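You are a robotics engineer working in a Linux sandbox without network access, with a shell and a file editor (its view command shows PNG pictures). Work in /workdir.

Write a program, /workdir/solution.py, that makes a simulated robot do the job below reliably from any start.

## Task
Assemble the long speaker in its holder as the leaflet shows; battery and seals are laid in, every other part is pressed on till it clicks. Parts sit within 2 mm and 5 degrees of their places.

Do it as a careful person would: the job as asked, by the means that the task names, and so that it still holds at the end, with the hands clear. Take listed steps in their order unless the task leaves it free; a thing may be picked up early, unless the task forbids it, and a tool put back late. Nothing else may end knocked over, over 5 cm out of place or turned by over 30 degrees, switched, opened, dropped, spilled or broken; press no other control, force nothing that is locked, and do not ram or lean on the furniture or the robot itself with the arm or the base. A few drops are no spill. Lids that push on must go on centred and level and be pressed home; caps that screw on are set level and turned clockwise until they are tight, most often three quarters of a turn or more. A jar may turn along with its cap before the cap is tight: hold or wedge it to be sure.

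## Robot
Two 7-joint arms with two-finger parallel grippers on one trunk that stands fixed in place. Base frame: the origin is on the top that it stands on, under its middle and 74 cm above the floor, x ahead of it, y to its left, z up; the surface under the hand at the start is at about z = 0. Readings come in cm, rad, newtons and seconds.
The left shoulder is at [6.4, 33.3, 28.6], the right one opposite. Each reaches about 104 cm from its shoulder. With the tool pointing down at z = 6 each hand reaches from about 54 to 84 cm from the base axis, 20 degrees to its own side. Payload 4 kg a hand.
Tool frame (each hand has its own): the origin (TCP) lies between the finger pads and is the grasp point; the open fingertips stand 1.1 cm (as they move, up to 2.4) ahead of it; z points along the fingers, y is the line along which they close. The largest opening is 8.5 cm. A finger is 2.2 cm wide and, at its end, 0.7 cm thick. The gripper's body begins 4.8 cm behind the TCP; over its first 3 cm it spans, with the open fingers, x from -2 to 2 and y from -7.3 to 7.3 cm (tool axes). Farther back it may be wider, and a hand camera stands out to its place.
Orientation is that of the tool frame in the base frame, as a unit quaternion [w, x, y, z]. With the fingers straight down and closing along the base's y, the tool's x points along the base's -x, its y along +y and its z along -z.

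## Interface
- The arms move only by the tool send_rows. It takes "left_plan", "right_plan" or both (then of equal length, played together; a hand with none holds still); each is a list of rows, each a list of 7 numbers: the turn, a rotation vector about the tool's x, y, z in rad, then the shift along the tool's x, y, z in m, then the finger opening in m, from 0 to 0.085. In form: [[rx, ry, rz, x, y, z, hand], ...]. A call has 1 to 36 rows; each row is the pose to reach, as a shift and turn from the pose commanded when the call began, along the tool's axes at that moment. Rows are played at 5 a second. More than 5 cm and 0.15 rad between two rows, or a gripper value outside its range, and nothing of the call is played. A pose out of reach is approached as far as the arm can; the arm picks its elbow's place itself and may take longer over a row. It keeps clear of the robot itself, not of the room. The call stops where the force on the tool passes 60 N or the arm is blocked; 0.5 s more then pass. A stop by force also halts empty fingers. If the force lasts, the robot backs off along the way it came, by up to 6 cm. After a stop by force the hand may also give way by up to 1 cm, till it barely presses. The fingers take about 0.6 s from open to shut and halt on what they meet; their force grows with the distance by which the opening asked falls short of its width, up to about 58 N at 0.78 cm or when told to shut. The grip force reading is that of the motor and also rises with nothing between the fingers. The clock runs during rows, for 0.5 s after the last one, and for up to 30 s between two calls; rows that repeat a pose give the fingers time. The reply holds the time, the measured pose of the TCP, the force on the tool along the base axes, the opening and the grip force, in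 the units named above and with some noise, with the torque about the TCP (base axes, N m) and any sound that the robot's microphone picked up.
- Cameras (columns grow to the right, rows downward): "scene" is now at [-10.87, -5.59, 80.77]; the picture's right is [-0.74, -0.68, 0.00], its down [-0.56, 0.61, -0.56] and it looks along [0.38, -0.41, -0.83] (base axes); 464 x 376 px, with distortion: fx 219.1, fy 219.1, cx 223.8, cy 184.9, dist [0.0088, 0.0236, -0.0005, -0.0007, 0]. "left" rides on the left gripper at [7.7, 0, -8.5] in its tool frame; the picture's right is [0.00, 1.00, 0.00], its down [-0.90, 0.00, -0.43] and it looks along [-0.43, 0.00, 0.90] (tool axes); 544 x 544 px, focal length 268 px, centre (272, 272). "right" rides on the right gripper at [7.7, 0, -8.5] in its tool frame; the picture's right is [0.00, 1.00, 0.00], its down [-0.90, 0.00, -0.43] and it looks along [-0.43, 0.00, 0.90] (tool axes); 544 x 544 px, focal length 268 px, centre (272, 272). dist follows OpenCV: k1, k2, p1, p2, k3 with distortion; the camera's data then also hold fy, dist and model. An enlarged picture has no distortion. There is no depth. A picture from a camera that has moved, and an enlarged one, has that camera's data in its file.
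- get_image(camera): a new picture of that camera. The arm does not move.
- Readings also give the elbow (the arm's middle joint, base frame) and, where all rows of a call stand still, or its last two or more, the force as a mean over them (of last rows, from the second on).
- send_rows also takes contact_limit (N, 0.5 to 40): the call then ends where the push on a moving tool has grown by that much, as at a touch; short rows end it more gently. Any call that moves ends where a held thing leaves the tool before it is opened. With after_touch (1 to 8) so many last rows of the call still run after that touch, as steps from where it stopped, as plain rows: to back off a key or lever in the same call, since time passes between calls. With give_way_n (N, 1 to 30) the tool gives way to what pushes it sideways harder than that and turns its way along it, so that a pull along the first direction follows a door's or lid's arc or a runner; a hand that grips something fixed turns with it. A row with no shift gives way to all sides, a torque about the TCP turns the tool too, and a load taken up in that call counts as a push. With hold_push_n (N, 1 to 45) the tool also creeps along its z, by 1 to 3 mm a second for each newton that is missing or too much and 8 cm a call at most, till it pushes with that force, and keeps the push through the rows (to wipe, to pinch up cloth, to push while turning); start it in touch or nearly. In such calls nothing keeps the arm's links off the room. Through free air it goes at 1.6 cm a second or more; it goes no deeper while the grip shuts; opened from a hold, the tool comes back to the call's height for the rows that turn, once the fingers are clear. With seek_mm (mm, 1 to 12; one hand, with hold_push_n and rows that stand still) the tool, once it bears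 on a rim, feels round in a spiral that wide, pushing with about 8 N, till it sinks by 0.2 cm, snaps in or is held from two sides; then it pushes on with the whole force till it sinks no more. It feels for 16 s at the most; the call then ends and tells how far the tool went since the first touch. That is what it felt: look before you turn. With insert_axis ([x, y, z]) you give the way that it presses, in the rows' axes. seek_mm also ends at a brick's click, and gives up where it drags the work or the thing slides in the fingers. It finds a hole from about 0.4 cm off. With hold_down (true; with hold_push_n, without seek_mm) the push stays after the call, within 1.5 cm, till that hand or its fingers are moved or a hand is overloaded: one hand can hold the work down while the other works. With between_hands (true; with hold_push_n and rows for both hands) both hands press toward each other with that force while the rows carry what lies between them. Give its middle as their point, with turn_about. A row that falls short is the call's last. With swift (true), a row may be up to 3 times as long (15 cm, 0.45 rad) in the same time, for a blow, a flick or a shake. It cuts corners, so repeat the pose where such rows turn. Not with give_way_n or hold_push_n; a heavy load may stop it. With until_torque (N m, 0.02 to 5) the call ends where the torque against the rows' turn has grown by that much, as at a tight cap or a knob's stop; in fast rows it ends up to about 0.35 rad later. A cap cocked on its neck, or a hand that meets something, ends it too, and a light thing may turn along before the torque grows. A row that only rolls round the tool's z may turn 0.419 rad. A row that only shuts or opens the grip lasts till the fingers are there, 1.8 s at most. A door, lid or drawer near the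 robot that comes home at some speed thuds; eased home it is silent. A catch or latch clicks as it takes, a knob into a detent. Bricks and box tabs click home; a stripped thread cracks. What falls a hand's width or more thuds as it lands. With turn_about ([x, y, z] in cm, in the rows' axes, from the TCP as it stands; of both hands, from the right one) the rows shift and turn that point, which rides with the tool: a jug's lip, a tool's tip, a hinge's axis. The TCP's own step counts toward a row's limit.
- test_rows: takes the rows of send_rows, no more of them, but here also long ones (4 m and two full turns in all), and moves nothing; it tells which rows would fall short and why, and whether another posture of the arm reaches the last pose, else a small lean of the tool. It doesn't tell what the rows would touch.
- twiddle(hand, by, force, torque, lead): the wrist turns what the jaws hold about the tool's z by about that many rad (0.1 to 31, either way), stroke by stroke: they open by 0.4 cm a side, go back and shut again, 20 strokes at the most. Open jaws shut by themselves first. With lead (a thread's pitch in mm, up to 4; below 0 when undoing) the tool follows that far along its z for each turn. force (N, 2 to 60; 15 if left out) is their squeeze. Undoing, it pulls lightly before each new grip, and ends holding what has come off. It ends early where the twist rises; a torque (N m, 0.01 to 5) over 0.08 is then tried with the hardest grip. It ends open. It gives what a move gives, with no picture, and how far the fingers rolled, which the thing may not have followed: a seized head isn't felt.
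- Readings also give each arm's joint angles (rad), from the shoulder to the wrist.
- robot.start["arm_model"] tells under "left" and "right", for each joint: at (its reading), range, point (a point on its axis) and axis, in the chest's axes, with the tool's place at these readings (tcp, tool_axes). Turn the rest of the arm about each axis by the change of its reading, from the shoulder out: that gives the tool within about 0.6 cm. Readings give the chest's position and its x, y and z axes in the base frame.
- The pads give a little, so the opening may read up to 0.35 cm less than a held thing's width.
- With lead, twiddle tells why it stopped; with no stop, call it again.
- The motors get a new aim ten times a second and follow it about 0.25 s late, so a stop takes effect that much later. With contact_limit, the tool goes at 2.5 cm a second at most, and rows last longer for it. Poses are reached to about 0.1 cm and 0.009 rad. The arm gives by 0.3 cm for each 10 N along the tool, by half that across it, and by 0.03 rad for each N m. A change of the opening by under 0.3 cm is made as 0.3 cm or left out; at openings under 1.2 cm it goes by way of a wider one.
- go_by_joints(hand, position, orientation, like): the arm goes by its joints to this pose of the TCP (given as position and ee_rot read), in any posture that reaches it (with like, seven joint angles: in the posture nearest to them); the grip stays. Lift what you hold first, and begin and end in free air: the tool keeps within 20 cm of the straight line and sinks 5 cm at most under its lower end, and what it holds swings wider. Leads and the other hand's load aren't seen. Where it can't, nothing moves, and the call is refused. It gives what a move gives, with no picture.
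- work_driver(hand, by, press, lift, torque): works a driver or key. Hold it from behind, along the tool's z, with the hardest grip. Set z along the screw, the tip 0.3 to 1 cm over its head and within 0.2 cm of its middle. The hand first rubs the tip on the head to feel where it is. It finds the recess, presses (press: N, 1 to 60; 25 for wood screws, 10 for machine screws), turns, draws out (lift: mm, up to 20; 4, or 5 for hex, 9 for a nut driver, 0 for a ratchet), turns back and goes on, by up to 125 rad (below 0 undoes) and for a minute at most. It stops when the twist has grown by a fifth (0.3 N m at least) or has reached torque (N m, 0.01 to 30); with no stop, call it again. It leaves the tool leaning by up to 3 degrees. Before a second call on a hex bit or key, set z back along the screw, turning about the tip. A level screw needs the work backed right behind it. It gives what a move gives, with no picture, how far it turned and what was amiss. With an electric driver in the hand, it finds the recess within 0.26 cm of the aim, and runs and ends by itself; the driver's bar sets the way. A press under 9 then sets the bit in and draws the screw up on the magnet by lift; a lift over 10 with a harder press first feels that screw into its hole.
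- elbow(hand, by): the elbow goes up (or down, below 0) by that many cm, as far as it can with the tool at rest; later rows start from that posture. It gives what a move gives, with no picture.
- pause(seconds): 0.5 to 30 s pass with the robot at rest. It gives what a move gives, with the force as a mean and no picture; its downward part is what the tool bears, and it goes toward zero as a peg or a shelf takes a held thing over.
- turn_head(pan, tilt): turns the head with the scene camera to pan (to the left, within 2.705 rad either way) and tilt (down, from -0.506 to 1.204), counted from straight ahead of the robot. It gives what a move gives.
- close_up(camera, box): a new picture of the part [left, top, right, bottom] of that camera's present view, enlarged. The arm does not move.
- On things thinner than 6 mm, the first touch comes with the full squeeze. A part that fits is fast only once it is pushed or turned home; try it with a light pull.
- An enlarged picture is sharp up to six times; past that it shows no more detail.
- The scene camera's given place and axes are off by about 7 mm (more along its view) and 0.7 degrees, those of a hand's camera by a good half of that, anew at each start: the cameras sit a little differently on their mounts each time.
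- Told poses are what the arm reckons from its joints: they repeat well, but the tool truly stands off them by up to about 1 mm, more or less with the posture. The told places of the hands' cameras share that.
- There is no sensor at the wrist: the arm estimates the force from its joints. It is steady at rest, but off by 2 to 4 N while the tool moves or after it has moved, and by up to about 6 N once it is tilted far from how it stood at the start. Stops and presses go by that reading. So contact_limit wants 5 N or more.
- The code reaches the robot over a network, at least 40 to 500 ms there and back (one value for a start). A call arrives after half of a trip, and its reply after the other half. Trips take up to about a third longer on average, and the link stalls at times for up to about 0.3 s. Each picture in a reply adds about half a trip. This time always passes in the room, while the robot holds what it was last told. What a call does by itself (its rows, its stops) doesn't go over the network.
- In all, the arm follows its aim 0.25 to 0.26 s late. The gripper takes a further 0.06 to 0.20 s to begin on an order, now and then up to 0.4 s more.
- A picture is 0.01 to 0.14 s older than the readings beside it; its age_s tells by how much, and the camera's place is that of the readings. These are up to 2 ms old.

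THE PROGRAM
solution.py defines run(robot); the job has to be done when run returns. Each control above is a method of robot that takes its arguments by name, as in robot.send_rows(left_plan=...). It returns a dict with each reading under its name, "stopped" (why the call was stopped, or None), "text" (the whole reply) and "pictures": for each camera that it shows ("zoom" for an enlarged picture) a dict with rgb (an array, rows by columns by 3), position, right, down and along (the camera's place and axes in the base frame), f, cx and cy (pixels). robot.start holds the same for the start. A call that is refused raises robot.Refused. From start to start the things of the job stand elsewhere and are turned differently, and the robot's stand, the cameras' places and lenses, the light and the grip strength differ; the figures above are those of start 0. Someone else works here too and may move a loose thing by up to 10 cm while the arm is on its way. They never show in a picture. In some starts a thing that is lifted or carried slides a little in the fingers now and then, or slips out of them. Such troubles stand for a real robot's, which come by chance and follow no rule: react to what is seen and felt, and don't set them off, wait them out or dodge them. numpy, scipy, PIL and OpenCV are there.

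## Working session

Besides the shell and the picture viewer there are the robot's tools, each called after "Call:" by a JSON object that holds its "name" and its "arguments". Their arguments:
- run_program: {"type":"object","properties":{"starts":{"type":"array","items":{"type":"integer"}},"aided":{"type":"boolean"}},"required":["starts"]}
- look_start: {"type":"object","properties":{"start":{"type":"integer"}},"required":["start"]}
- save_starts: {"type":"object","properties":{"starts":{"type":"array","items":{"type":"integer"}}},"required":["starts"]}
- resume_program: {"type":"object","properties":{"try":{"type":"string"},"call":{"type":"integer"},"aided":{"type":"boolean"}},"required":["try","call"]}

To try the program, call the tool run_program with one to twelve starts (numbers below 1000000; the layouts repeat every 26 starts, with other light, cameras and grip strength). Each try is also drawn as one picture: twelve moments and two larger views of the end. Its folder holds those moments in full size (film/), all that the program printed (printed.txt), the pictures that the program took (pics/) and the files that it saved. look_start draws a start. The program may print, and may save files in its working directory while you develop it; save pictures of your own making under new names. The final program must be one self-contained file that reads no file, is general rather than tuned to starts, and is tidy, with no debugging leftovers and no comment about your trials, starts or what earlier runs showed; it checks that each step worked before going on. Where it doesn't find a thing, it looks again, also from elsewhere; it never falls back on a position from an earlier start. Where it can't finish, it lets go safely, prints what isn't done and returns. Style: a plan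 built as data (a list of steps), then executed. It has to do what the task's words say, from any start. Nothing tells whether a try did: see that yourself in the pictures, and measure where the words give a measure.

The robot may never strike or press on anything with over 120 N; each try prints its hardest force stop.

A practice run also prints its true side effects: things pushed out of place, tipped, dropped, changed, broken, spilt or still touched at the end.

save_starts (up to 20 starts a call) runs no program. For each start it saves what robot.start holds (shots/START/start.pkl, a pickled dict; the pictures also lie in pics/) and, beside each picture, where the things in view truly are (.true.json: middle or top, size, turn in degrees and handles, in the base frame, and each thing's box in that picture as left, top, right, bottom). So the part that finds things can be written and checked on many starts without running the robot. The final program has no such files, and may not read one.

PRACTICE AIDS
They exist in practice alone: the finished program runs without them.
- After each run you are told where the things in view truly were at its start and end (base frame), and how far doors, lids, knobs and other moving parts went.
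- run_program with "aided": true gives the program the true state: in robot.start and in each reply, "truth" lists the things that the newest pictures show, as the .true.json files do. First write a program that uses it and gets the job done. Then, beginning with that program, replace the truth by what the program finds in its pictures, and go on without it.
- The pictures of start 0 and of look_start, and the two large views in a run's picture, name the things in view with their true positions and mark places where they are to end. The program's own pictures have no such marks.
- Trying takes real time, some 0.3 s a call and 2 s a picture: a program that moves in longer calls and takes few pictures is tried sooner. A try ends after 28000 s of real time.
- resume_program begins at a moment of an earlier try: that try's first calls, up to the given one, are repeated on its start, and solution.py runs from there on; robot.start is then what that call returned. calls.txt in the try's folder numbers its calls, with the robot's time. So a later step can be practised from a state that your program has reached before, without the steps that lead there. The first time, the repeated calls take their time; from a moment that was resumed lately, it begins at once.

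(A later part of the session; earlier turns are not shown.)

```bash
cd /workdir; cat src/e_room.py src/f_survey.py src/g_job.py
```

```text
# ---------------------------------------------------------------- keeping clear of things

TRUNK = Shape(50.0, *(rod(x, y, 12.2, 0, 33) for x, y, _ in SHOULDER.values()), rod(0, 0, 11.8, 0, 8),
              Block(-2, 0, 19.4, 6.4, 6.5, 11.5), Block(-1.5, 0, 7, 4, 11, 35), Block(-6, 0, 10, 4, 35, 65),
              Block(-10, 0, 22, 22, 65, 95))
IDLE_ARM = Shape(50.0, rod(0, 0, 14.8, 22, 76))
# The walls, the shelf and the neighbouring job, in the holder's frame.
SURROUNDINGS = Shape(50.0, Block(81.5, 0, 40, 200, 0, 200), Block(0, 64.5, 300, 40, 0, 200), Block(58, -77, 80, 80, 0, 200),
                     Block(-39.7, 7.5, 20, 28, 0, 5), Block(-31.2, 7.5, 1.5, 21, 0, 14.8), Block(-85, 10, 80, 40, 0, 12),
                     Block(-80, 34, 90, 22, 0, 33))
LEAFLET = Shape(0.6, Block(0, 0, 42, 30.6, -0.6, 0, edges="top"))
LEAFLET_SLANT = np.radians(60)
DETOURS = (0, 0.6, 1.5, 3, 5, -2, 7.5, -4, 10, -7, 14, -10, 18, 23, 28, 34)


def leaflet_frame(foot):
    """The leaflet's pose from that of the middle of its lower edge."""
    slant = Rotation.from_euler("x", LEAFLET_SLANT).as_matrix()
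    return foot @ pose(slant @ (0, 15.3, 0), slant)


def clearance(balls, things):
    """The least distance from the balls (x, y, z, radius) to any of the (shape, frame) pairs, up to 3 cm."""
    least = 3.0
    for shape, frame in things:
        centres = carry(inverse(frame), balls[:, :3])
        near = np.maximum(shape.low - centres, centres - shape.high).max(1) < balls[:, 3] + least
        if near.any():
            least = min(least, (shape.distance(centres[near]) - balls[near, 3]).min())
    return least


def placed(frame, balls):
    return np.c_[carry(frame, balls[:, :3]), balls[:, 3]]


def room_for(side, tool, balls, things):
    """The clearance of the hand's balls and of its arm at a tool pose."""
    idle = IDLE_ARM, pose(SHOULDER[side] * (1, -1, 0))
    return clearance(np.vstack([placed(tool, balls), arm_balls(side, joints_for(side, tool))]), [idle, *things])


def balls_of(shape):
    """Points all over a shape's bounding box, as balls."""
    axes = [np.linspace(low, high, int((high - low) / 1.5) + 2) for low, high in zip(shape.low, shape.high)]
    points = np.stack(np.meshgrid(*axes), axis=-1).reshape(-1, 3)
    return np.c_[points, np.zeros(len(points))]


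def safe_height(side, tool, balls, things, floor, margin):
    """The tool pose moved up or down as little as it takes to be in reach and clear of everything, if it can be."""
    lowest = floor + tool[2, 3] - (carry(tool, balls[:, :3])[:, 2] - balls[:, 3]).min()
    for change in DETOURS:
        there = at_height(tool, max(lowest, tool[2, 3]) + change)
        if there[2, 3] >= lowest and reaches(side, there, 6) and room_for(side, there, balls, things) > margin:
            return there
    return None


def courses(hand, goal):
    """Lists of tool poses from the hand to the goal: the straight one, then ever longer ones with a bend."""
    start, joints = hand.pose, joints_for(hand.side, goal) - joints_for(hand.side, hand.pose)
    wound = 2 * np.pi * round((hand.joints[6] - joints_for(hand.side, start)[6]) / (2 * np.pi))
    spin = joints[0] - joints[6] + wound
    spin += (yaw_of(goal) - yaw_of(start) - spin + np.pi) % (2 * np.pi) - np.pi
    tilt = step_of(inverse(start) @ pose(start[:3, 3], turn("z", -spin) @ goal[:3, :3]))
    height = min(start[2, 3], goal[2, 3])
    first, last = np.r_[start[:2, 3], 0], np.r_[goal[:2, 3], 1]
    strides = np.array([2, 2, 0.1 / max(abs(spin), np.linalg.norm(tilt), 0.01)])

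    def through(*stops):
        marks = [a + (b - a) * share for a, b in zip(stops, stops[1:])
                 for share in np.linspace(0, 1, int(np.abs((b - a) / strides).max()) + 1, endpoint=False)]
        return [flat_pose(x, y, height, spin * share) @ pose(axes=start[:3, :3]) @ nudge(tilt * share)
                for x, y, share in [*marks, last]]

    yield through(first, last)
    bends = [np.array([x, y]) for x in range(12, 53, 8) for y in range(-72, 73, 8)]
    bends.sort(key=lambda bend: np.linalg.norm(bend - first[:2]) ** 2 + np.linalg.norm(bend - last[:2]) ** 2)
    for bend in bends[:50]:
        yield through(first, np.r_[bend, 0.5], last)
        yield through(first, np.r_[bend, 0], np.r_[bend, 1], last)


def route(hand, goal, balls, things, floor):
    """Tool poses from over the hand to over the goal, each at a safe height."""
    for margin, course in product((1.0, 0.1), courses(hand, goal)):
        way = list(takewhile(lambda tool: tool is not None,
                             (safe_height(hand.side, tool, balls, things, floor, margin) for tool in course)))
        if len(way) == len(course):
            return [at_height(tool, max(near[2, 3] for near in way[max(k - 2, 0):k + 3])) for k, tool in enumerate(way)]
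    raise Trouble(f"there is no way for the {hand.side} hand")


# ---------------------------------------------------------------- choosing how to hold a part

LEANS = np.radians([0, 5, -5, 10, -10, 15, -15, 20, -20, 25, -25, 30, -30, 35, 40, 45, 50])
HOVER = 4.5


@dataclass(frozen=True)
class Hold:
    """One way to hold a part: the hand, the grip, the camera's side and the lean about the closing line."""
    side: str
    grip: Grip
    flip: bool
    lean: float

    @property
    def tool(self):
        """The tool's pose in the part's frame."""
        return tool_on(self.grip, self.flip, self.lean)

    @property
    def cost(self):
        return (self.lean / (0.2 if self.lean > 0 else 0.15)) ** 2


@cache
def tool_on(grip, flip, lean):
    axes = turn("z", grip.direction + (np.pi / 2 if flip else -np.pi / 2)) @ DOWN @ turn("y", lean)
    x, back = np.meshgrid(np.linspace(-1.1, 1.1, 45), np.linspace(0, 2, 41))
    pad = np.c_[x.ravel(), np.zeros(x.size), tip_ahead(grip.width) - back.ravel()] @ axes.T
    height = grip.low - pad[:, 2].min()
    patch = pad[pad[:, 2] + height <= grip.high].mean(0)
    return pose((grip.x - patch[0], -patch[1], height), axes)


def holds_of(grips):
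    return [Hold(side, grip, flip, lean) for lean in LEANS for side in SHOULDER for grip in grips
            for flip in (False, True) if not flip or grip.x]


def twins(kind, frame):
    """The frames in which the part looks as it does in this one."""
    return [frame @ flat_pose(0, 0, 0, 2 * np.pi * k / kind.turns) for k in range(kind.turns)]


def strain(side, tool, opening, things, needed):
    """How awkward it is to bring the tool straight down to a pose; infinite where it cannot be done."""
    path = [shifted(tool, height * UP) for height in (0, HOVER + 2, 1.2, 3)]
    if not all(reaches(side, there) for there in path[:2]):
        return np.inf
    balls, room = gripper_balls(round(opening, 2)), 3.0
    for there in path:
        room = min(room, room_for(side, there, balls, things))
        if room < needed or (placed(there, balls) @ (0, 0, 1, -1)).min() < 0:
            return np.inf
    joints = joints_for(side, tool)
    return 2 * max(needed + 0.5 - room, 0) + 2 * max(abs(joints[6]) - 2, 0) ** 2 + 2 * max(0.7 - joints[3], 0)


def best_twin(hold, frames, opening, things, needed):
    """The strain and the frame of the handiest of a part's twin frames."""
    costs = [strain(hold.side, frame @ hold.tool, opening, things, needed) for frame in frames]
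    return min(costs), frames[int(np.argmin(costs))]


# ---------------------------------------------------------------- finding things on the table

# For each colour: the logarithms of red and of blue over green, how far these may be off, and the range of green.
COLOURS = {"orange": ((0.5, -0.6, 0.4), (40, 230)), "red": ((0.6, -0.12, 0.4), (15, 160)),
           "blue": ((-0.6, 0.4, 0.45), (30, 230)), "green": ((-0.65, -0.45, 0.45), (35, 210)),
           "copper": ((0.35, -0.55, 0.5), (25, 261)), "black": ((0, -0.03, 0.28), (0, 135)),
           "white": ((0, -0.05, 0.25), (100, 261))}
FIRST_OUTLOOK = pose((38.3, -25, 43.5), turn("z", np.pi) @ DOWN)


@cache
def outlooks():
    """Hands and tool poses from which to look over the table."""
    return [(side, pose(SHOULDER[side] * (1, 1, 0) + turn("z", swing) @ (out, 0, height), turn("z", swing + yaw) @ DOWN))
            for side in SHOULDER for swing in np.linspace(-2.1, 2.1, 15)
            for out, height in ((27, 26), (27, 38), (37, 38), (44, 24), (54, 20)) for yaw in (np.pi, 2.1, -2.1, 1.2, -1.2)]


def in_sight(tool, spots, things):
    """How well the camera on a tool at this pose would see each of the spots, from 0 to 1."""
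    camera = tool @ MOUNT
    local, rays = carry(inverse(camera), spots), camera[:3, 3] - spots
    worth = (np.abs(local[:, :2]).max(1) < 0.9 * local[:, 2]) * np.clip(55 * rays[:, 2] / (rays ** 2).sum(1), 0, 1) ** 2
    for shape, frame in [(gripper_shape(WIDE_OPEN), tool), *things]:
        back, seen = inverse(frame), worth > 0
        worth[seen] *= ~shape.hides(carry(back, camera[:3, 3]), carry(back, spots[seen]), 0.5)
    return worth


def likely_places(view, shape, turns, spots):
    """Frames on the table, among the spots, where the view's edges are like those of the shape; the best first."""
    cell = 0.13 if shape.radius < 6 else 0.3
    low, high = spots[:, :2].min(0) - shape.radius, spots[:, :2].max(0) + shape.radius
    axes = [a + cell * np.arange(fft.next_fast_len(int((b - a) / cell))) for a, b in zip(low, high)]
    grid = np.stack(np.meshgrid(*axes), axis=-1)
    points, directions = shape.edges_seen(1e4 * UP)
    yaws = np.linspace(0, 2 * np.pi / turns, 1 if turns == ROUND else int(min(3 * shape.radius / cell, 72) / turns), endpoint=False)
    spectra = np.zeros((len(yaws), *grid.shape[:2]), np.complex64)
    levels = np.round(points[:, 2] / 0.7)
    for here in (levels == level for level in set(levels) if (levels == level).mean() > 0.15):
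        from_above = sample(view.tone, view.project(np.dstack([grid, np.full(grid.shape[:2], points[here, 2].mean())])))
        field = fft.fft2(cv2.GaussianBlur(edge_field(from_above), (0, 0), 0.9).view(np.complex64)[..., 0])
        for spectrum, yaw in zip(spectra, yaws):
            pattern = np.zeros_like(spectrum)
            columns, rows, _ = np.rint(points[here] @ turn("z", yaw).T / cell).astype(int).T
            np.add.at(pattern, (rows, columns), -doubled(directions[here] @ turn("z", yaw).T) @ (1, 1j))
            spectrum += field * fft.fft2(pattern).conj()
    scores = fft.ifft2(spectra).real
    best = scores.max(0)
    peaks = np.argwhere((best == cv2.dilate(best, np.ones((9, 9)))) & (best > 0.08 * len(points)))
    frames = [flat_pose(*grid[row, column], 0, yaws[scores[:, row, column].argmax()])
              for row, column in sorted(peaks, key=lambda peak: -best[tuple(peak)])]
    return [frame for frame in frames if np.linalg.norm(spots - frame[:3, 3], axis=1).min() < 3]


def colours_fit(view, shape, frame):
    """Whether the shape's top faces are in view and have their colours."""
    eye, samples = carry(inverse(frame), view.eye), {}
    share = np.stack(np.meshgrid(*[np.linspace(-0.5, 0.5, 21)] * 2), axis=-1).reshape(-1, 2)
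    for block in (block for block in shape.blocks if block.colour):
        points = np.c_[share * (block.length, block.width) + (block.x, block.y), np.full(len(share), block.top + 0.01)]
        points = points[(block.outside(points) < -0.08) & ~shape.hides(eye, points)]
        samples.setdefault(block.colour, []).append(carry(frame, points))
    for colour, points in samples.items():
        points = np.vstack(points)
        seen = view.shows(points)
        if seen.sum() <= 0.4 * len(seen):
            return False
        red, green, blue = np.median(sample(view.rgb, view.project(points[None, seen]))[0], axis=0) + 5
        hue, (darkest, brightest) = COLOURS[colour]
        if np.linalg.norm(np.log([red / green, blue / green]) - hue[:2]) > hue[2] or not darkest < green < brightest:
            return False
    return True


def sightings(view, shape, turns, spots, things):
    """Fits of the shape to what the view shows lying among the spots, clear of the things; the best first."""
    frames = (frame for frame in likely_places(view, shape, turns, spots)
              if clearance(np.array([[*frame[:2, 3], 0.1, 0]]), things) > 0.3 and colours_fit(view, shape, frame))
    fits = [fit([view], shape, frame, lying_leeway(turns), reach=0.3) for frame in islice(frames, 6)]
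    return sorted(fits, key=lambda found: -found.match)


def lying_leeway(turns):
    return 0.3, 0.3, 0.03, 0.003, 0.003, 0.08 * (turns != ROUND)


# ---------------------------------------------------------------- the job

@dataclass(frozen=True)
class Step:
    """A part and its seat (x, y, z of its underside) in the shell's frame.

    Once it is less than entry over the seat it is past every edge that could catch it.
    """
    name: str
    kind: Kind
    seat: tuple
    entry: float
    free_along: bool = False


PLAN = [
    Step("battery", BATTERY, (-5.0, 0, 1.2), 0.35),
    Step("battery clip", CLIP, (-3.6, 0, 1.9), 0.5, free_along=True),
    Step("board", BOARD, (4.8, 0, 1.8), 0.35),
    Step("module", MODULE, (2.1, 0, 1.96), 0.27, free_along=True),
    Step("baffle", BAFFLE, (0, 0, 4.23), 0.35),
    Step("first seal", SEAL, (-6.6, 0, 5.23), 0.18),
    Step("second seal", SEAL, (2.8, 0, 5.23), 0.18),
    Step("first driver", DRIVER, (-6.6, 0, 3.78), 0.45),
    Step("second driver", DRIVER, (2.8, 0, 3.78), 0.45),
    Step("bass disc", DISC, (-1.9, 0, 4.73), 0.3),
    Step("button", BUTTON, (7.6, -1.5, 5.25), 0.5),
    Step("knob", KNOB, (7.6, 1.1, 5.25), 0.5),
    Step("grille", GRILLE, (-1.9, 0, 5.23), 0.35),
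]


@cache
def assembly(steps):
    """The shell with the parts of these steps in their seats."""
    return Shape(0.1, *SHELL.blocks, *(block.moved(*step.seat) for step in steps for block in step.kind.shape.blocks))


@dataclass(eq=False)
class Part:
    kind: Kind
    frame: np.ndarray


class Search:
    """Tells where the way into a seat most likely is, given the places where the part caught."""

    def __init__(self, free_along):
        self.spots = np.stack(np.meshgrid(*[np.linspace(-0.4, 0.4, 81)] * 2), axis=-1).reshape(-1, 2)
        self.odds = np.exp(-(self.spots ** 2).sum(1) / (2 * 0.1 ** 2))
        self.window = np.array([np.inf if free_along else 0.055, 0.055])
        self.hops_left = 12 if free_along else 30

    def next_after(self, missed):
        self.hops_left -= 1
        if self.hops_left < 0:
            raise Trouble("it does not go in")
        self.odds *= 1 - 0.95 * np.exp(-(((self.spots - missed) / self.window) ** 4).sum(1))
        return self.spots[self.odds.argmax()]


REGRIP_COST = 5.0
APPROACH = 0.7
ON_TABLE = np.array([0.3, 0.3, 0.03, 0.003, 0.003, 0.1])


class Job:
    def __init__(self, robot):
        self.robot = robot
        self.hands = {side: Hand(robot, side) for side in SHOULDER}
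        self.working = None
        self.base = None
        self.furniture = [(TRUNK, np.eye(4))]
        self.loose, self.done = [], ()

    def things(self, without=None):
        built = [] if self.base is None else [(assembly(self.done), self.base), (HOLDER, self.base)]
        return self.furniture + built + [(part.kind.shape, part.frame) for part in self.loose if part is not without]

    # -- moving about

    def travel(self, hand, goal, part=None, held=None):
        """Takes the hand to the goal: an empty one by the joints, a full one along a low line."""
        balls = gripper_balls(round(hand.width, 1))
        if part is not None:
            balls = np.vstack([balls, placed(held, balls_of(part.kind.shape))])
        tallest = max([other.kind.shape.high[2] for other in self.loose if other is not part], default=1.0)
        way = route(hand, goal, balls, self.things(part), tallest + 0.8 if self.loose or self.done else 26)
        if part is None and np.abs(joints_for(hand.side, goal) - hand.joints).max() > 0.35:
            height = max(tool[2, 3] for tool in way) + 3
            ends = [at_height(tool, max(tool[2, 3], height)) for tool in (hand.pose, goal)]
            if all(reaches(hand.side, end, 6) for end in ends):
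                if ends[0][2, 3] > hand.pose[2, 3]:
                    hand.go(ends[0])
                if hand.swing_to(ends[1]):
                    return hand.go(goal)
                way = route(hand, goal, balls, self.things(part), tallest + 0.8)
        hand.go(way[0], *way, way[-1], goal)

    def park(self, hand):
        """Folds the arm up, turned away from the other one as far as the room allows."""
        outward = np.sign(SHOULDER[hand.side][1])
        for swing in outward * np.arange(1.3, -0.3, -0.15):
            tool = pose(SHOULDER[hand.side] + turn("z", swing) @ (27, 0, 10), turn("z", swing + np.pi) @ DOWN)
            if room_for(hand.side, tool, gripper_balls(WIDE_OPEN), self.things()) >= 3:
                return self.travel(hand, tool)

    def use(self, side):
        """The hand of that side, with the other one out of its way."""
        hand = self.hands[side]
        if self.working is not hand:
            self.park(self.hands["left" if side == "right" else "right"])
            self.working = hand
        if hand.mount_error is None:
            hand.calibrate()
        return hand

    # -- choosing holds

    def pick_strain(self, hold, part):
        return best_twin(hold, twins(part.kind, part.frame), hold.grip.width + APPROACH, self.things(part), 0.1)

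    def seat_strain(self, hold, step):
        frames = twins(step.kind, self.base @ pose(step.seat + hold.grip.drop * UP))[:1 if hold.grip.slide else None]
        return best_twin(hold, frames, hold.grip.width + hold.grip.slack, self.things(), -0.03)

    def ranked(self, grips, strain_of):
        """The feasible holds with their costs, the cheapest first."""
        costs = {hold: hold.cost + strain_of(hold)[0] + 0.5 * (self.working is not self.hands[hold.side])
                 for hold in holds_of(grips)}
        return {hold: costs[hold] for hold in sorted(costs, key=costs.get) if costs[hold] < np.inf}

    def free_spots(self, part):
        """Frames on the table where the part can lie with room round it, the nearest first."""
        reach = np.linalg.norm(part.kind.shape.high[:2])
        places = carry(self.base, [(x, y, 0) for x in range(-24, 41, 4) for y in range(-24, 21, 4)])
        places = [p for p in places if clearance(np.array([[*p, reach]]), self.things(part)) > 2.5]
        places.sort(key=lambda p: np.linalg.norm(p - part.frame[:3, 3]) + np.linalg.norm(p - self.base[:3, 3]))
        yaws = np.arange(0, 2 * np.pi / part.kind.turns, np.pi / 6)
        return [flat_pose(*place, yaw) for place in places for yaw in yaws]

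    def choose(self, step):
        """The handiest part for the step, the hold to pick it with, and where to regrip it if that is better."""
        seating = self.ranked([grip for grip in step.kind.grips if grip.seats], lambda hold: self.seat_strain(hold, step))
        ways = []
        for part in (part for part in self.loose if part.kind is step.kind and seating):
            picking = self.ranked(step.kind.grips, lambda hold: self.pick_strain(hold, part))
            ways += [(seating[hold] + picking[hold], part, hold, None) for hold in seating if hold in picking]
            pairs = [(picking[first] + 2 * seating[second] + REGRIP_COST, first, second)
                     for first in list(picking)[:3] for second in list(seating)[:2]]
            for cost, first, second in sorted(pairs, key=lambda pair: pair[0]):
                if all(cost < way[0] for way in ways):
                    ways += [(cost, part, first, spot) for spot in self.regrip_spot(part, first, second)]
        if not ways:
            raise Trouble("no hand can take it from where it lies into its seat")
        return min(ways, key=lambda way: way[0])

    def regrip_spot(self, part, first, second):
        """A list with one frame where one hold can lay the part down and the other take it up, if there is any."""
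        for spot in self.free_spots(part):
            frames, things = twins(part.kind, spot), self.things(part)
            cost, frame = best_twin(first, frames, first.grip.width + 1.0, things, 0.8)
            if cost < 1 and best_twin(second, frames, second.grip.width + 1.0, things, 0.8)[0] < 1:
                return [frame]
        return []

    # -- handling

    def take(self, part, hold):
        """Picks the part up; gives its pose in the tool's frame."""
        hand, shape, grip = self.use(hold.side), part.kind.shape, hold.grip
        part.frame = self.pick_strain(hold, part)[1]
        hand.opening = min(grip.width + 2.5, WIDE_OPEN)
        self.travel(hand, shifted(part.frame @ hold.tool, HOVER * UP))
        view = hand.look_at(carry(part.frame, shape.corners * 1.3))
        found = fit([view], shape, part.frame, ON_TABLE * (1, 1, 1, 1, 1, part.kind.turns != ROUND), reach=0.3)
        note("on table", view, shape, part.frame, found)
        if found.match < 0.35:
            raise Trouble("it is not where it was")
        part.frame = flat_pose(*found.frame[:2, 3], 0, yaw_of(found.frame))
        tool = part.frame @ hold.tool
        hand.opening = grip.width + APPROACH
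        hand.go(shifted(tool, (shape.high[2] - grip.low + 0.5) * UP))
        hand.go(tool, stride=0.4, contact_limit=10)
        hand.set_opening(grip.width - grip.squeeze)
        view = hand.look_at(carry(part.frame, shape.corners * 1.2))
        found = fit([view], shape, part.frame, (0.1, 0.1, 0.025, 0.005, 0.005, 0.02 * (part.kind.turns != ROUND)))
        note("gripped", view, shape, part.frame, found, hand)
        return inverse(hand.pose) @ found.frame

    def aim_at_seat(self, hand, step, hold, part, held):
        """Brings the held part over its seat; gives the tool pose that seats it, and the part's pose in the hand."""
        shape, seat = part.kind.shape, inverse(self.base) @ self.seat_strain(hold, step)[1]
        built = assembly(self.done)
        height = max(built.high[2] - step.seat[2], 0) + 1.2
        self.travel(hand, shifted(self.base @ seat, height * UP) @ inverse(held), part, held)
        view = hand.look_at(carry(hand.pose @ held, shape.corners * 1.2))
        leeway = (0.05, 0.03, 0.03, 0.01, 0.03, 0.02 * (step.kind.turns != ROUND))
        found = fit([view], shape, hand.pose @ held, leeway, hand.pose @ pose((0, 0, tip_ahead(hold.grip.width) - 0.3)))
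        note("in hand", view, shape, hand.pose @ held, found, hand)
        if found.match < 0.3:
            raise Trouble("it is not in the hand")
        held = inverse(hand.pose) @ found.frame
        view = hand.look_at(carry(self.base, SHELL.corners))
        view.hiders.append((shape, found.frame))
        shell = fit([view], built, self.base, (0.1, 0.1, 0.04, 0.002, 0.002, 0.004), self.base @ pose(step.seat))
        note("shell", view, built, self.base, shell)
        self.shell = shell.frame
        return shell.frame @ seat @ inverse(held), held

    def lay_down(self, hand, part, held, frame):
        """Puts the held part on the table."""
        goal = frame @ inverse(held)
        self.travel(hand, shifted(goal, 2.5 * UP), part, held)
        hand.go(shifted(goal, 0.7 * UP), stride=0.6)
        hand.follow([shifted(goal, -0.4 * UP)], 0.15, contact_limit=6)
        lying = hand.pose @ held
        part.frame = flat_pose(*lying[:2, 3], 0, yaw_of(lying))
        hand.set_opening(hand.width + 1.0)
        hand.rise(HOVER)

    def lower(self, hand, step, goal):
        """Lowers the held part to its seat, feeling for the way in where it catches; gives the height left."""
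        search, hop = Search(step.free_along), np.zeros(3)
        hand.go(at_height(goal, hand.pose[2, 3]), stride=1)
        hand.follow([shifted(goal, 2.2 * UP)], 0.8, contact_limit=8)
        while True:
            hand.follow([shifted(goal, hop - 0.25 * UP)], 0.15, contact_limit=6)
            caught = hand.pose[2, 3] - goal[2, 3]
            note_touch("touch", hand, goal)
            if caught < step.entry:
                return caught
            while hand.pose[2, 3] - goal[2, 3] > caught - 0.15:
                missed = hand.pose[:3, 3] - goal[:3, 3]
                hand.aim = shifted(hand.aim, 0.6 * (missed - hop) * (1, 1, 0))
                over = shifted(goal, missed * (1, 1, 0) + (caught + 0.15) * UP)
                hop = self.base[:3, :2] @ search.next_after(missed @ self.base[:3, :2])
                aside = shifted(goal, hop + (caught + 0.15) * UP)
                hand.play([over, over, aside, aside, *[shifted(aside, -0.45 * UP)] * 2], loaded=True)
                note_touch(f"hop {hop[:2].round(2)}", hand, goal)

    def ring_on(self, hand, goal):
        """Lowers a ring till a finger meets the collar, and circles so that it slips over it."""
        hand.go(at_height(goal, hand.pose[2, 3]), stride=1)
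        hand.go(shifted(goal, 0.4 * UP), stride=0.4)
        hand.go(shifted(goal, 0.4 * UP))
        note_touch("over", hand, goal); snap(hand,'over')
        hand.follow([shifted(goal, -0.2 * UP)], 0.1, contact_limit=5)
        note_touch("touch", hand, goal); snap(hand,'touch')
        centre = at_height(goal, hand.pose[2, 3] + 0.03)
        circling = [shifted(centre, turn("z", 0.7 * k) @ (0.03 + 0.006 * k, 0, 0)) for k in range(20)]
        hand.play([*circling, centre, centre])
        note_touch("circled", hand, goal); snap(hand,'circled')

    def let_go(self, hand, grip):
        hand.set_opening(grip.width + grip.slack + 0.1 * (grip.slide > 0))
        if grip.slide:
            hand.follow([shifted(hand.pose, self.base[:3, 0] * grip.slide)], 0.25)
            hand.set_opening(grip.width - 0.6)

    def press_home(self, step, shell):
        """Presses the part with the fingertips."""
        seat, things = twins(step.kind, shell @ pose(step.seat)), self.things()
        choices = self.ranked(step.kind.presses, lambda hold: best_twin(hold, seat, hold.grip.width, things, 0.05))
        hold = next(iter(choices))
        hand, tool = self.use(hold.side), best_twin(hold, seat, hold.grip.width, things, 0.05)[1] @ hold.tool
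        hand.opening = hold.grip.width
        self.travel(hand, shifted(tool, HOVER * UP))
        hand.go(shifted(tool, 1.2 * UP), stride=1, contact_limit=10)
        hand.follow([shifted(tool, -0.3 * UP)], 0.15, contact_limit=6)
        note_touch("tips", hand, tool)
        hand.press(52, 0.8)
        note_touch("pressed", hand, tool)
        hand.follow([shifted(hand.pose, 1.0 * UP)], 0.5)
        hand.rise(HOVER - 1)
```

```bash
cd /workdir; for f in dev/dbg.py dev/x1.py dev/x5.py dev/lab2.py dev/t2.py dev/t3.py dev/t6.py dev/t11.py dev/t14.py dev/build.sh; do echo "=== $f"; cat $f; done
```

```text
=== dev/dbg.py

import pickle, time, os
from PIL import Image
np.set_printoptions(precision=3,suppress=True,linewidth=200)
COUNT=[0]
def keep(name,view,**kw):
    pickle.dump(dict(rgb=view.rgb,camera=view.camera,f=view.focal,c=view.centre+.5,tool=view.hiders[0][1] if view.hiders else None,**kw),open(name+'.pkl','wb'))
def note(tag,view,shape,before,found,hand=None):
    COUNT[0]+=1; name=f"{COUNT[0]:03d}_{tag.replace(' ','_')}"
    print(' ',name,'match %.2f'%found.match,step_of(inverse(before)@found.frame),'' if hand is None else f"w {hand.width} F {hand.reply[hand.side+'_grip_force']} t {hand.reply['clock']}")
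    im=(255*(view.rgb/255.)**.7).astype(np.uint8)
    for u in view.edges(shape,found.frame)[1]: cv2.circle(im,(int(u[0]*16),int(u[1]*16)),10,(255,0,255),-1,cv2.LINE_AA,4)
    Image.fromarray(im).save(name+'.jpg',quality=88)
    keep(name,view,before=before,frame=found.frame,width=-1 if not view.hiders else round(2*(view.hiders[0][0].blocks[0].y-.35),1))
NAMES={'battery pack':BATTERY,'white battery clip':CLIP,'circuit board':BOARD,'red wireless module':MODULE,'black baffle':BAFFLE,'orange seal':SEAL,'bar driver':DRIVER,'silver bass disc':DISC,'orange power button':BUTTON,'ribbed volume knob':KNOB,'long grille':GRILLE}
def extra(hand):
    return ' | '.join(l for l in hand.reply['text'].split('\n') if not l.startswith(('left_','right_','chest','head pan','clock','right joints','left joints')))

def note_touch(tag,h,goal): print('  ',tag,(h.pose[:3,3]-goal[:3,3]).round(2),h.force,h.width,h.reply['clock'],h.reply.get('heard') or '',(h.reply["stopped"] or "")[15:75].replace("(right hand): the force on the tool changed by as much as was","")[:50])
def note_press(h,start): print('     p',(h.pose[:3,3]-start[:3,3]).round(2),h.force,h.reply.get('heard') or '',(h.reply['stopped'] or '')[:60])
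def guarded(f):
    def run(robot):
        try: f(robot)
        except Exception:
            import traceback; print(traceback.format_exc()[-700:])
            for h in HANDS: print(h.side,h.pose[:3,3],'aim',h.aim[:3,3],h.joints,h.force,h.width,extra(h)[:500])
    return run
HANDS=[]

class Counted:
    def __init__(s,r): s.r=r; s.n=0; s.start=r.start; s.Refused=r.Refused
    def __getattr__(s,k):
        f=getattr(s.r,k)
        def g(**kw):
            s.n+=1; return f(**kw)
        return g
KINDS={k.name:k for k in NAMES.values()}
def save_state(job,name):
    pickle.dump(dict(loose=[(p.kind.name,p.frame) for p in job.loose],done=len(job.done),base=job.base,leaf=[f for s,f in job.furniture if s is LEAFLET],
      hands={s:(h.mount_error,h.offset,h.opening) for s,h in job.hands.items()},working=job.working.side),open(name,'wb'))
def load_state(job,name):
    d=pickle.load(open(name,'rb')); job.loose=[Part(KINDS[k],f) for k,f in d['loose']]; job.done=tuple(PLAN[:d['done']]); job.base=d['base']
    job.furniture+=[(LEAFLET,f) for f in d['leaf']]+[(SURROUNDINGS,job.base)]; job.working=job.hands[d['working']]
    for s,v in d['hands'].items(): h=job.hands[s]; h.mount_error,h.offset,h.opening=v

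def snap(h,tag,r=4.):
    COUNT[0]+=1; v=h.look_at(carry(h.pose,[(a*r,b*r,2) for a in BOTH for b in BOTH])); Image.fromarray(v.rgb).save(f"{COUNT[0]:03d}_{tag}.jpg",quality=90); keep(f"{COUNT[0]:03d}_{tag}",v,width=h.width)
=== dev/x1.py
RESUME=('/workdir/runs/028_start9/state_266.pkl',295)

def survey_pose(eye,yaw,tilt):
    R=turn('z',yaw)@DOWN@turn('y',tilt)
    return pose(np.array(eye)-R@MOUNT[:3,3],R)
def cheat(job):
    robot=job.robot; h=job.use('right')
    job.travel(h,survey_pose((46,-25,52),np.pi,0))
    T=list(robot.start['truth'])+robot.get_image(camera='right')['truth']+robot.get_image(camera='scene')['truth']
    seen={}
    for t in T: seen[(t['name'],round(t['centre'][0]/3),round(t['centre'][1]/3))]=t
    for t in seen.values():
        fr=flat_pose(*t['centre'][:2],0,np.radians(t['yaw']))
        if t['name'] in NAMES: job.loose.append(Part(NAMES[t['name']],fr))
        if t['name']=='header card': job.base=flat_pose(t['centre'][0]-7.5,t['centre'][1]-31.2,0,-np.pi/2)
        if t['name']=='leaflet': job.furniture.append((LEAFLET,leaflet_frame(fr@pose((0,-9.65,0)))))
    job.furniture.append((SURROUNDINGS,job.base)); print(len(job.loose),'parts',len(job.furniture))
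@guarded
def run(robot):
    robot=Counted(robot); job=Job(robot); HANDS.extend(job.hands.values()); t0=time.time()
    if RESUME: load_state(job,RESUME[0]); robot.n=RESUME[1]; job.done=tuple(PLAN[:9]); job.loose=[p for p in job.loose if p.kind is not DRIVER]; job.working.rise(3)
    else: cheat(job)
    for step in PLAN[len(job.done):]:
        save_state(job,f'state_{robot.n}.pkl'); print('call',robot.n)
        cost,part,hold,spot=job.choose(step); print('==',step.name,round(cost,2),hold.side,round(np.degrees(hold.lean)),spot is not None)
        try: held=job.take(part,hold)
        except Trouble as e:
            print(e); h=job.working; h.rise(15)
            T=[t for t in robot.get_image(camera=h.side)['truth'] if NAMES.get(t['name']) is part.kind]
            t=min(T,key=lambda t:np.linalg.norm(part.frame[:2,3]-t['centre'][:2])); part.frame=flat_pose(*t['centre'][:2],0,np.radians(t['yaw']))
            cost,part,hold,spot=job.choose(step); held=job.take(part,hold)
        h=job.working; h.rise(1.5)
        if spot is not None:
            job.lay_down(h,part,held,spot)
            cost,part,hold,spot=job.choose(step); print('==',step.name,round(cost,2),hold.side,round(np.degrees(hold.lean)),spot is not None)
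            held=job.take(part,hold); h=job.working; h.rise(1.5)
        goal,held=job.aim_at_seat(h,step,hold,part,held); shell=job.shell
        clicks=h.clicks
        if hold.grip.drop: job.ring_on(h,goal)
        else: gap=job.lower(h,step,goal)
        if step.kind.presses: h.press(13,gap+.15); note_touch('in grip',h,goal)
        job.let_go(h,hold.grip)
        h.follow([shifted(h.pose,4*UP)],.5); note_touch('up',h,goal)
        job.loose.remove(part)
        if step.kind.presses and h.clicks==clicks: job.press_home(step,shell); h=job.working
        job.done+=(step,)
        h.set_opening(8.5)
        v=h.look_at(carry(job.base,SHELL.corners)); f=fit([v],assembly(job.done),job.base,(.1,.1,.04,.002,.002,.004)); note('after',v,assembly(job.done),job.base,f)
        seat=f.frame@pose(step.seat); v.hiders.append((assembly(job.done[:-1]),f.frame)); note('seated',v,step.kind.shape,seat,fit([v],step.kind.shape,seat,(.1,.1,.1,.02,.02,.03)))
        print('  real',round(time.time()-t0))
=== dev/x5.py

@guarded
def run(robot):
    job=Job(robot); HANDS.extend(job.hands.values()); t0=time.time()
    h=job.use('right'); h.opening=8.5
    job.travel(h,FIRST_OUTLOOK)
    T=list(robot.start['truth'])+robot.get_image(camera='right')['truth']+robot.get_image(camera='scene')['truth']
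    v=h.look_round(); keep('v0',v)
    for t in T:
        fr=flat_pose(*t['centre'][:2],0,np.radians(t['yaw']))
        if t['name']=='header card': job.base=flat_pose(t['centre'][0]-7.5,t['centre'][1]-31.2,0,-np.pi/2)
        if t['name']=='leaflet' and abs(t['size'][0]-42)<1: leaf=leaflet_frame(fr@pose((0,-9.65,0)))
    job.furniture+=[(SURROUNDINGS,job.base),(LEAFLET,leaf)]
    spots=carry(job.base,[(x,y,.5) for x in range(-28,49,3) for y in range(-28,29,3)])
    spots=spots[[clearance(np.array([[*p,0]]),job.things())>1 for p in spots]]
    need=1-in_sight(h.pose,spots,job.things())
    for k in (1,2):
        t1=time.time(); th=job.things()
        c=[(in_sight(t,spots,th)@need*(1 if s==h.side else .8),s,t) for s,t in outlooks() if reaches(s,t) and room_for(s,t,gripper_balls(8.5),th)>=3]
        sc,s,t=max(c,key=lambda c:c[0]); print(len(c),round(need.sum()),round(sc),s,t[:3,3].round(),round(time.time()-t1,1),end='; ')
        h=job.use(s); job.travel(h,t); v=h.look_round(); keep(f'v{k}',v); T+=robot.get_image(camera=s)['truth']
        need*=1-in_sight(h.pose,spots,th)
    seen={(t['name'],round(t['centre'][0]/2),round(t['centre'][1]/2)):t for t in T}
    pickle.dump(dict(truth=list(seen.values()),base=job.base,leaf=leaf),open('truth.pkl','wb'))
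    print(sum(t['name'] in NAMES for t in seen.values()),round(time.time()-t0))
=== dev/lab2.py
import sys,pickle,glob,json,os,time
sys.path.insert(0,'/workdir/dev')
for _f in sorted(glob.glob('/workdir/src/*.py')): exec(compile(open(_f).read(),_f,'exec'))
from PIL import Image
from mont import mont
np.set_printoptions(precision=3,suppress=True,linewidth=200)
def load(f): return pickle.load(open(f,'rb'))
def overlay(v,objs,name,gamma=.7,scale=1):
    im=(255*(v.rgb/255.)**gamma).astype(np.uint8); im=cv2.resize(im,None,fx=scale,fy=scale,interpolation=cv2.INTER_CUBIC)
    for sh,T in objs:
        for u in (v.edges(sh,T)[1]+.5)*scale-.5: cv2.circle(im,(int(u[0]*16),int(u[1]*16)),12,(255,0,255),-1,cv2.LINE_AA,4)
    Image.fromarray(im).save(name); return name
def kept(f):
    d=load(f); v=View(dict(rgb=d['rgb'],f=d['f'],cx=d['c'][0],cy=d['c'][1]),d['camera'],[(gripper_shape(round(d.get('width',8.5),1)),d['tool'])] if d.get('tool') is not None else []); v.d=d; return v
def ray(v,u): return v.camera[:3,:3]@np.r_[(np.array(u)-v.centre)/v.focal,1]
def ground(v,u,z=0): r=ray(v,u); return v.eye+r*(z-v.eye[2])/r[2]
def tri(*vu):
    A=0;b=0
    for v,u in vu: r=unit(ray(v,u)); M=np.eye(3)-np.outer(r,r); A=A+M; b=b+M@v.eye
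    return np.linalg.solve(A,b)
=== dev/t2.py
from lab2 import *
exec(open('/workdir/dev/dbg.py').read())
class Fake:
    def __init__(s,st): s.start=st
def layout(s):
    seen={}
    for f in glob.glob(f'/workdir/shots/{s}/pics/*.true.json'):
        d=json.load(open(f)); d=d if isinstance(d,list) else d['things']
        for t in d: seen[(t['name'],round(t['centre'][0]/3),round(t['centre'][1]/3))]=t
    return list(seen.values())
def mkjob(s):
    job=Job(Fake(load(f'/workdir/shots/{s}/start.pkl')))
    for t in layout(s):
        fr=flat_pose(*t['centre'][:2],0,np.radians(t['yaw']))
        if t['name'] in NAMES: job.loose.append(Part(NAMES[t['name']],fr))
        if t['name']=='header card': job.base=flat_pose(t['centre'][0]-7.5,t['centre'][1]-31.2,0,-np.pi/2)
        if t['name']=='long grey shell': job.base=flat_pose(*t['centre'][:2],0,-np.pi/2)
        if t['name']=='leaflet': job.furniture.append((LEAFLET,leaflet_frame(fr@pose((0,-9.65,0)))))
    job.furniture.append((SURROUNDINGS,job.base)); return job
if __name__=='__main__':
  for s in map(int,sys.argv[1:]):
    job=mkjob(s)
    if job.base is None: print(s,'no base'); continue
    job.working=job.hands['right']; out=[]; t=time.time()
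    for step in PLAN:
        if any(p.kind is step.kind for p in job.loose):
            try:
                c,part,hold,spot=job.choose(step); txt=f"{hold.side[0]}{np.degrees(hold.lean):.0f}"
                if spot is not None:
                    part.frame=spot; c,part,hold,spot=job.choose(step); txt+=f">{hold.side[0]}{np.degrees(hold.lean):.0f}"+('!' if spot is not None else '')
                job.working=job.hands[hold.side]
            except Trouble:
                part=[p for p in job.loose if p.kind is step.kind][0]; txt='XXX'+str(part.frame[:2,3])+str(len(job.ranked(step.kind.grips,lambda h:job.seat_strain(h,step))))
            job.loose.remove(part)
        else: txt='-'
        out.append(txt); job.done+=(step,)
    print(s,job.base[:2,3].round(),' '.join(out),round(time.time()-t))
=== dev/t3.py
from t2 import *
def diag(s,kind,ndone):
    job=mkjob(s); job.done=tuple(PLAN[:ndone])
    for st in job.done:
        ps=[p for p in job.loose if p.kind is st.kind]
        if ps: job.loose.remove(ps[0])
    part=[p for p in job.loose if p.kind is kind][0]; print(s,kind.name,part.frame[:2,3],np.degrees(yaw_of(part.frame)).round(),'base',job.base[:2,3])
    rows=[]; things=job.things(part)
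    for hold in holds_of(kind.grips):
        for fr in twins(kind,part.frame):
            tool=fr@hold.tool; path=[shifted(tool,h*UP) for h in (0,HOVER+2,1.2,3)]
            if not all(reaches(hold.side,t) for t in path[:2]): continue
            b=gripper_balls(round(hold.grip.width+1,2))
            r=[min(room_for(hold.side,t,b,[th]) for t in path) for th in things]
            k=int(np.argmin(r)); rows.append((r[k],hold.side,round(np.degrees(hold.lean)),hold.grip.x,round(hold.grip.direction,1),k,things[k][1][:2,3].round(),(placed(tool,b)@(0,0,1,-1)).min().round(2)))
    rows.sort(key=lambda r:-r[0])
    for r in rows[:5]: print('   ',round(r[0],2),*r[1:])
diag(10,CLIP,1); diag(17,CLIP,1); diag(11,GRILLE,12); diag(4,BATTERY,0); diag(23,MODULE,3)
=== dev/t6.py
from t2 import *
# offline walk through the whole job with ideal motions, to test planner + routes
def setp(h,T):
    h.reading=h.aim=T; j=joints_for(h.side,T); h.joints=j
def fake(job,log):
    def travel(hand,goal,part=None,held=None):
        balls=gripper_balls(round(hand.opening,1))
        if part is not None: balls=np.vstack([balls,placed(held,balls_of(part.kind.shape))])
        tallest=max([o.kind.shape.high[2] for o in job.loose if o is not part],default=1.0); t=time.time()
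        try:
            w=route(hand,goal,balls,job.things(part),tallest+.8)
            L=sum(np.linalg.norm(a[:2,3]-b[:2,3]) for a,b in zip(w,w[1:]))-np.linalg.norm(hand.pose[:2,3]-goal[:2,3])
            if L>1 or time.time()-t>1.5: log.append(f"[{'c' if part else 'e'}+{L:.0f} z{max(x[2,3] for x in w):.0f} {time.time()-t:.0f}s]")
        except Trouble: log.append(f"[NOWAY {'c' if part else 'e'} {hand.pose[:3,3].round()}->{goal[:3,3].round()}]")
        setp(hand,goal)
    job.travel=travel
    for h in job.hands.values(): h.mount_error=np.eye(4)
if __name__=='__main__':
  for s in map(int,sys.argv[1:]):
    job=mkjob(s)
    if job.base is None: continue
    out=[]; fake(job,out); t=time.time(); job.use('right')
    for step in PLAN:
        if any(p.kind is step.kind for p in job.loose):
            for k in range(3):
                try: c,part,hold,spot=job.choose(step)
                except Trouble: out.append('XXX'); part=[p for p in job.loose if p.kind is step.kind][0]; break
                out.append(f"{hold.side[0]}{np.degrees(hold.lean):.0f}"+('>' if spot is not None else ''))
                h=job.use(hold.side); part.frame=job.pick_strain(hold,part)[1]; h.opening=min(hold.grip.width+2.5,8.5)
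                job.travel(h,shifted(part.frame@hold.tool,HOVER*UP)); h.opening=hold.grip.width
                setp(h,shifted(part.frame@hold.tool,1.5*UP)); held=inverse(hold.tool)
                if spot is not None:
                    job.travel(h,shifted(spot@hold.tool,2.5*UP),part,held); part.frame=spot; continue
                seat=job.seat_strain(hold,step)[1]
                job.travel(h,shifted(seat@hold.tool,(max(assembly(job.done).high[2]-step.seat[2],0)+1.2)*UP),part,held); break
            job.loose.remove(part)
        else: out.append('-')
        job.done+=(step,)
    print(s,job.base[:2,3].round(),' '.join(out),round(time.time()-t),flush=True)
=== dev/t11.py
exec(open('/workdir/dev/lab2.py').read())
NAMES={'long grille':GRILLE,'black baffle':BAFFLE,'circuit board':BOARD,'battery pack':BATTERY,'orange seal':SEAL,'bar driver':DRIVER,'silver bass disc':DISC,'red wireless module':MODULE,'orange power button':BUTTON,'ribbed volume knob':KNOB,'white battery clip':CLIP}
for r in sorted(glob.glob('runs/033_start*/truth.pkl')):
    d=load(r); base=d['base']
    if '24' in r or '_start7' in r: d['leaf']=leaflet_frame(flat_pose(*((52.9,-50) if '24' in r else (62.6,-53.4)),0,-np.pi/2)@pose((0,-9.65,0)))
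    for vf in sorted(glob.glob(r.replace('truth','v?'))):
        things=[(TRUNK,np.eye(4)),(SURROUNDINGS,base),(LEAFLET,d['leaf']),(SHELL,base),(HOLDER,base)]
        spots=carry(base,[(x,y,.5) for x in range(-28,49,3) for y in range(-28,29,3)])
        spots=spots[[clearance(np.array([[*p,0]]),things)>1 for p in spots]]
        v=kept(vf); v.hiders+=things; t=time.time(); sp=spots[v.shows(spots)]; out=[]
        for name,kind in NAMES.items():
            T=[x for x in d['truth'] if x['name']==name and x['centre'][1]<60]; o=[]
            F=sightings(v,kind.shape,kind.turns,sp,things); got=set()
            for f in F:
                e=[np.linalg.norm(f.frame[:2,3]-x['centre'][:2]) for x in T]; x=T[np.argmin(e)]
                ye=(np.degrees(yaw_of(f.frame))-x['yaw']+180/kind.turns)%(360/kind.turns)-180/kind.turns
                good=min(e)<.6 and abs(ye)<8
                if good: things.append((Shape(5.,replace(kind.shape.blocks[0],foot=0,holes=())),f.frame)); v.hiders.append((kind.shape,f.frame)); got.add(np.argmin(e))
                o.append(('%d' if good else 'X%d' if min(e)>2 else 'x%d')%(f.match*100))
            o+=['MISS' for i,x in enumerate(T) if i not in got and v.shows(np.array([x['centre']])).all()]
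            out.append(kind.name[:4]+' '+','.join(o))
        print(vf[14:-4],round(time.time()-t),' | '.join(out),flush=True)
=== dev/t14.py
exec(open('/workdir/dev/lab2.py').read())
TR={0:((29,-40),(61.7,-39.6,-95)),5:((19,-10),(52.2,-13.4,-89)),7:((29,-50),(62.6,-53.4,-90)),8:((19,-10),(52.9,-10,-90)),16:((19,10),(51.9,14.4,-90)),21:((19,10),(50.4,15.4,-88)),24:((19,-50),(52.9,-50,-90))}
HS=Shape(.15,*SHELL.blocks,*HOLDER.blocks); fs=[]
for n,(b,l) in TR.items():
    V=[kept(f) for f in sorted(glob.glob(f'runs/033_start{n}/v?.pkl'))]; v=V[0]; t=time.time()
    for w in V: w.hiders.append((TRUNK,np.eye(4)))
    spots=np.array([(x,y,.5) for x in range(6,61,3) for y in range(-75,46,3)]); spots=spots[v.shows(spots)]
    F=sightings(v,HS,2,spots,[(TRUNK,np.eye(4))])
    print(n,[(round(f.match,2),(f.frame[:2,3]-b).round(2),round(np.degrees(yaw_of(f.frame)),1)) for f in F[:3]],round(time.time()-t))
    base=flat_pose(*b,0,-np.pi/2); foot=base@pose((0,23,0)); tf=flat_pose(*l[:2],0,np.radians(l[2]))@pose((0,-9.65,0))
    for k in range(1,len(V)+1):
        f=find(V[:k],LEAFLET,leaflet_frame(foot),(3,1.5,.01,.002,.002,.05),foot,.3)
        print('    leaf',k,round(f.match,2),step_of(inverse(leaflet_frame(tf))@f.frame).round(2),sum(len(w.edges(LEAFLET,f.frame)[0]) for w in V[:k]))
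        if k==1: fs.append(overlay(v,[(LEAFLET,f.frame),(HS,F[0].frame)],'/tmp/o%d.png'%n,1))
os.system('python dev/mont.py 3 600 0 '+' '.join(fs[:6]))
=== dev/build.sh
#!/bin/bash
# build.sh [extra dev files]: concatenates src + extras into solution.py
cd /workdir; cat src/*.py "$@" > solution.py; python -m py_compile solution.py && wc -l solution.py
```

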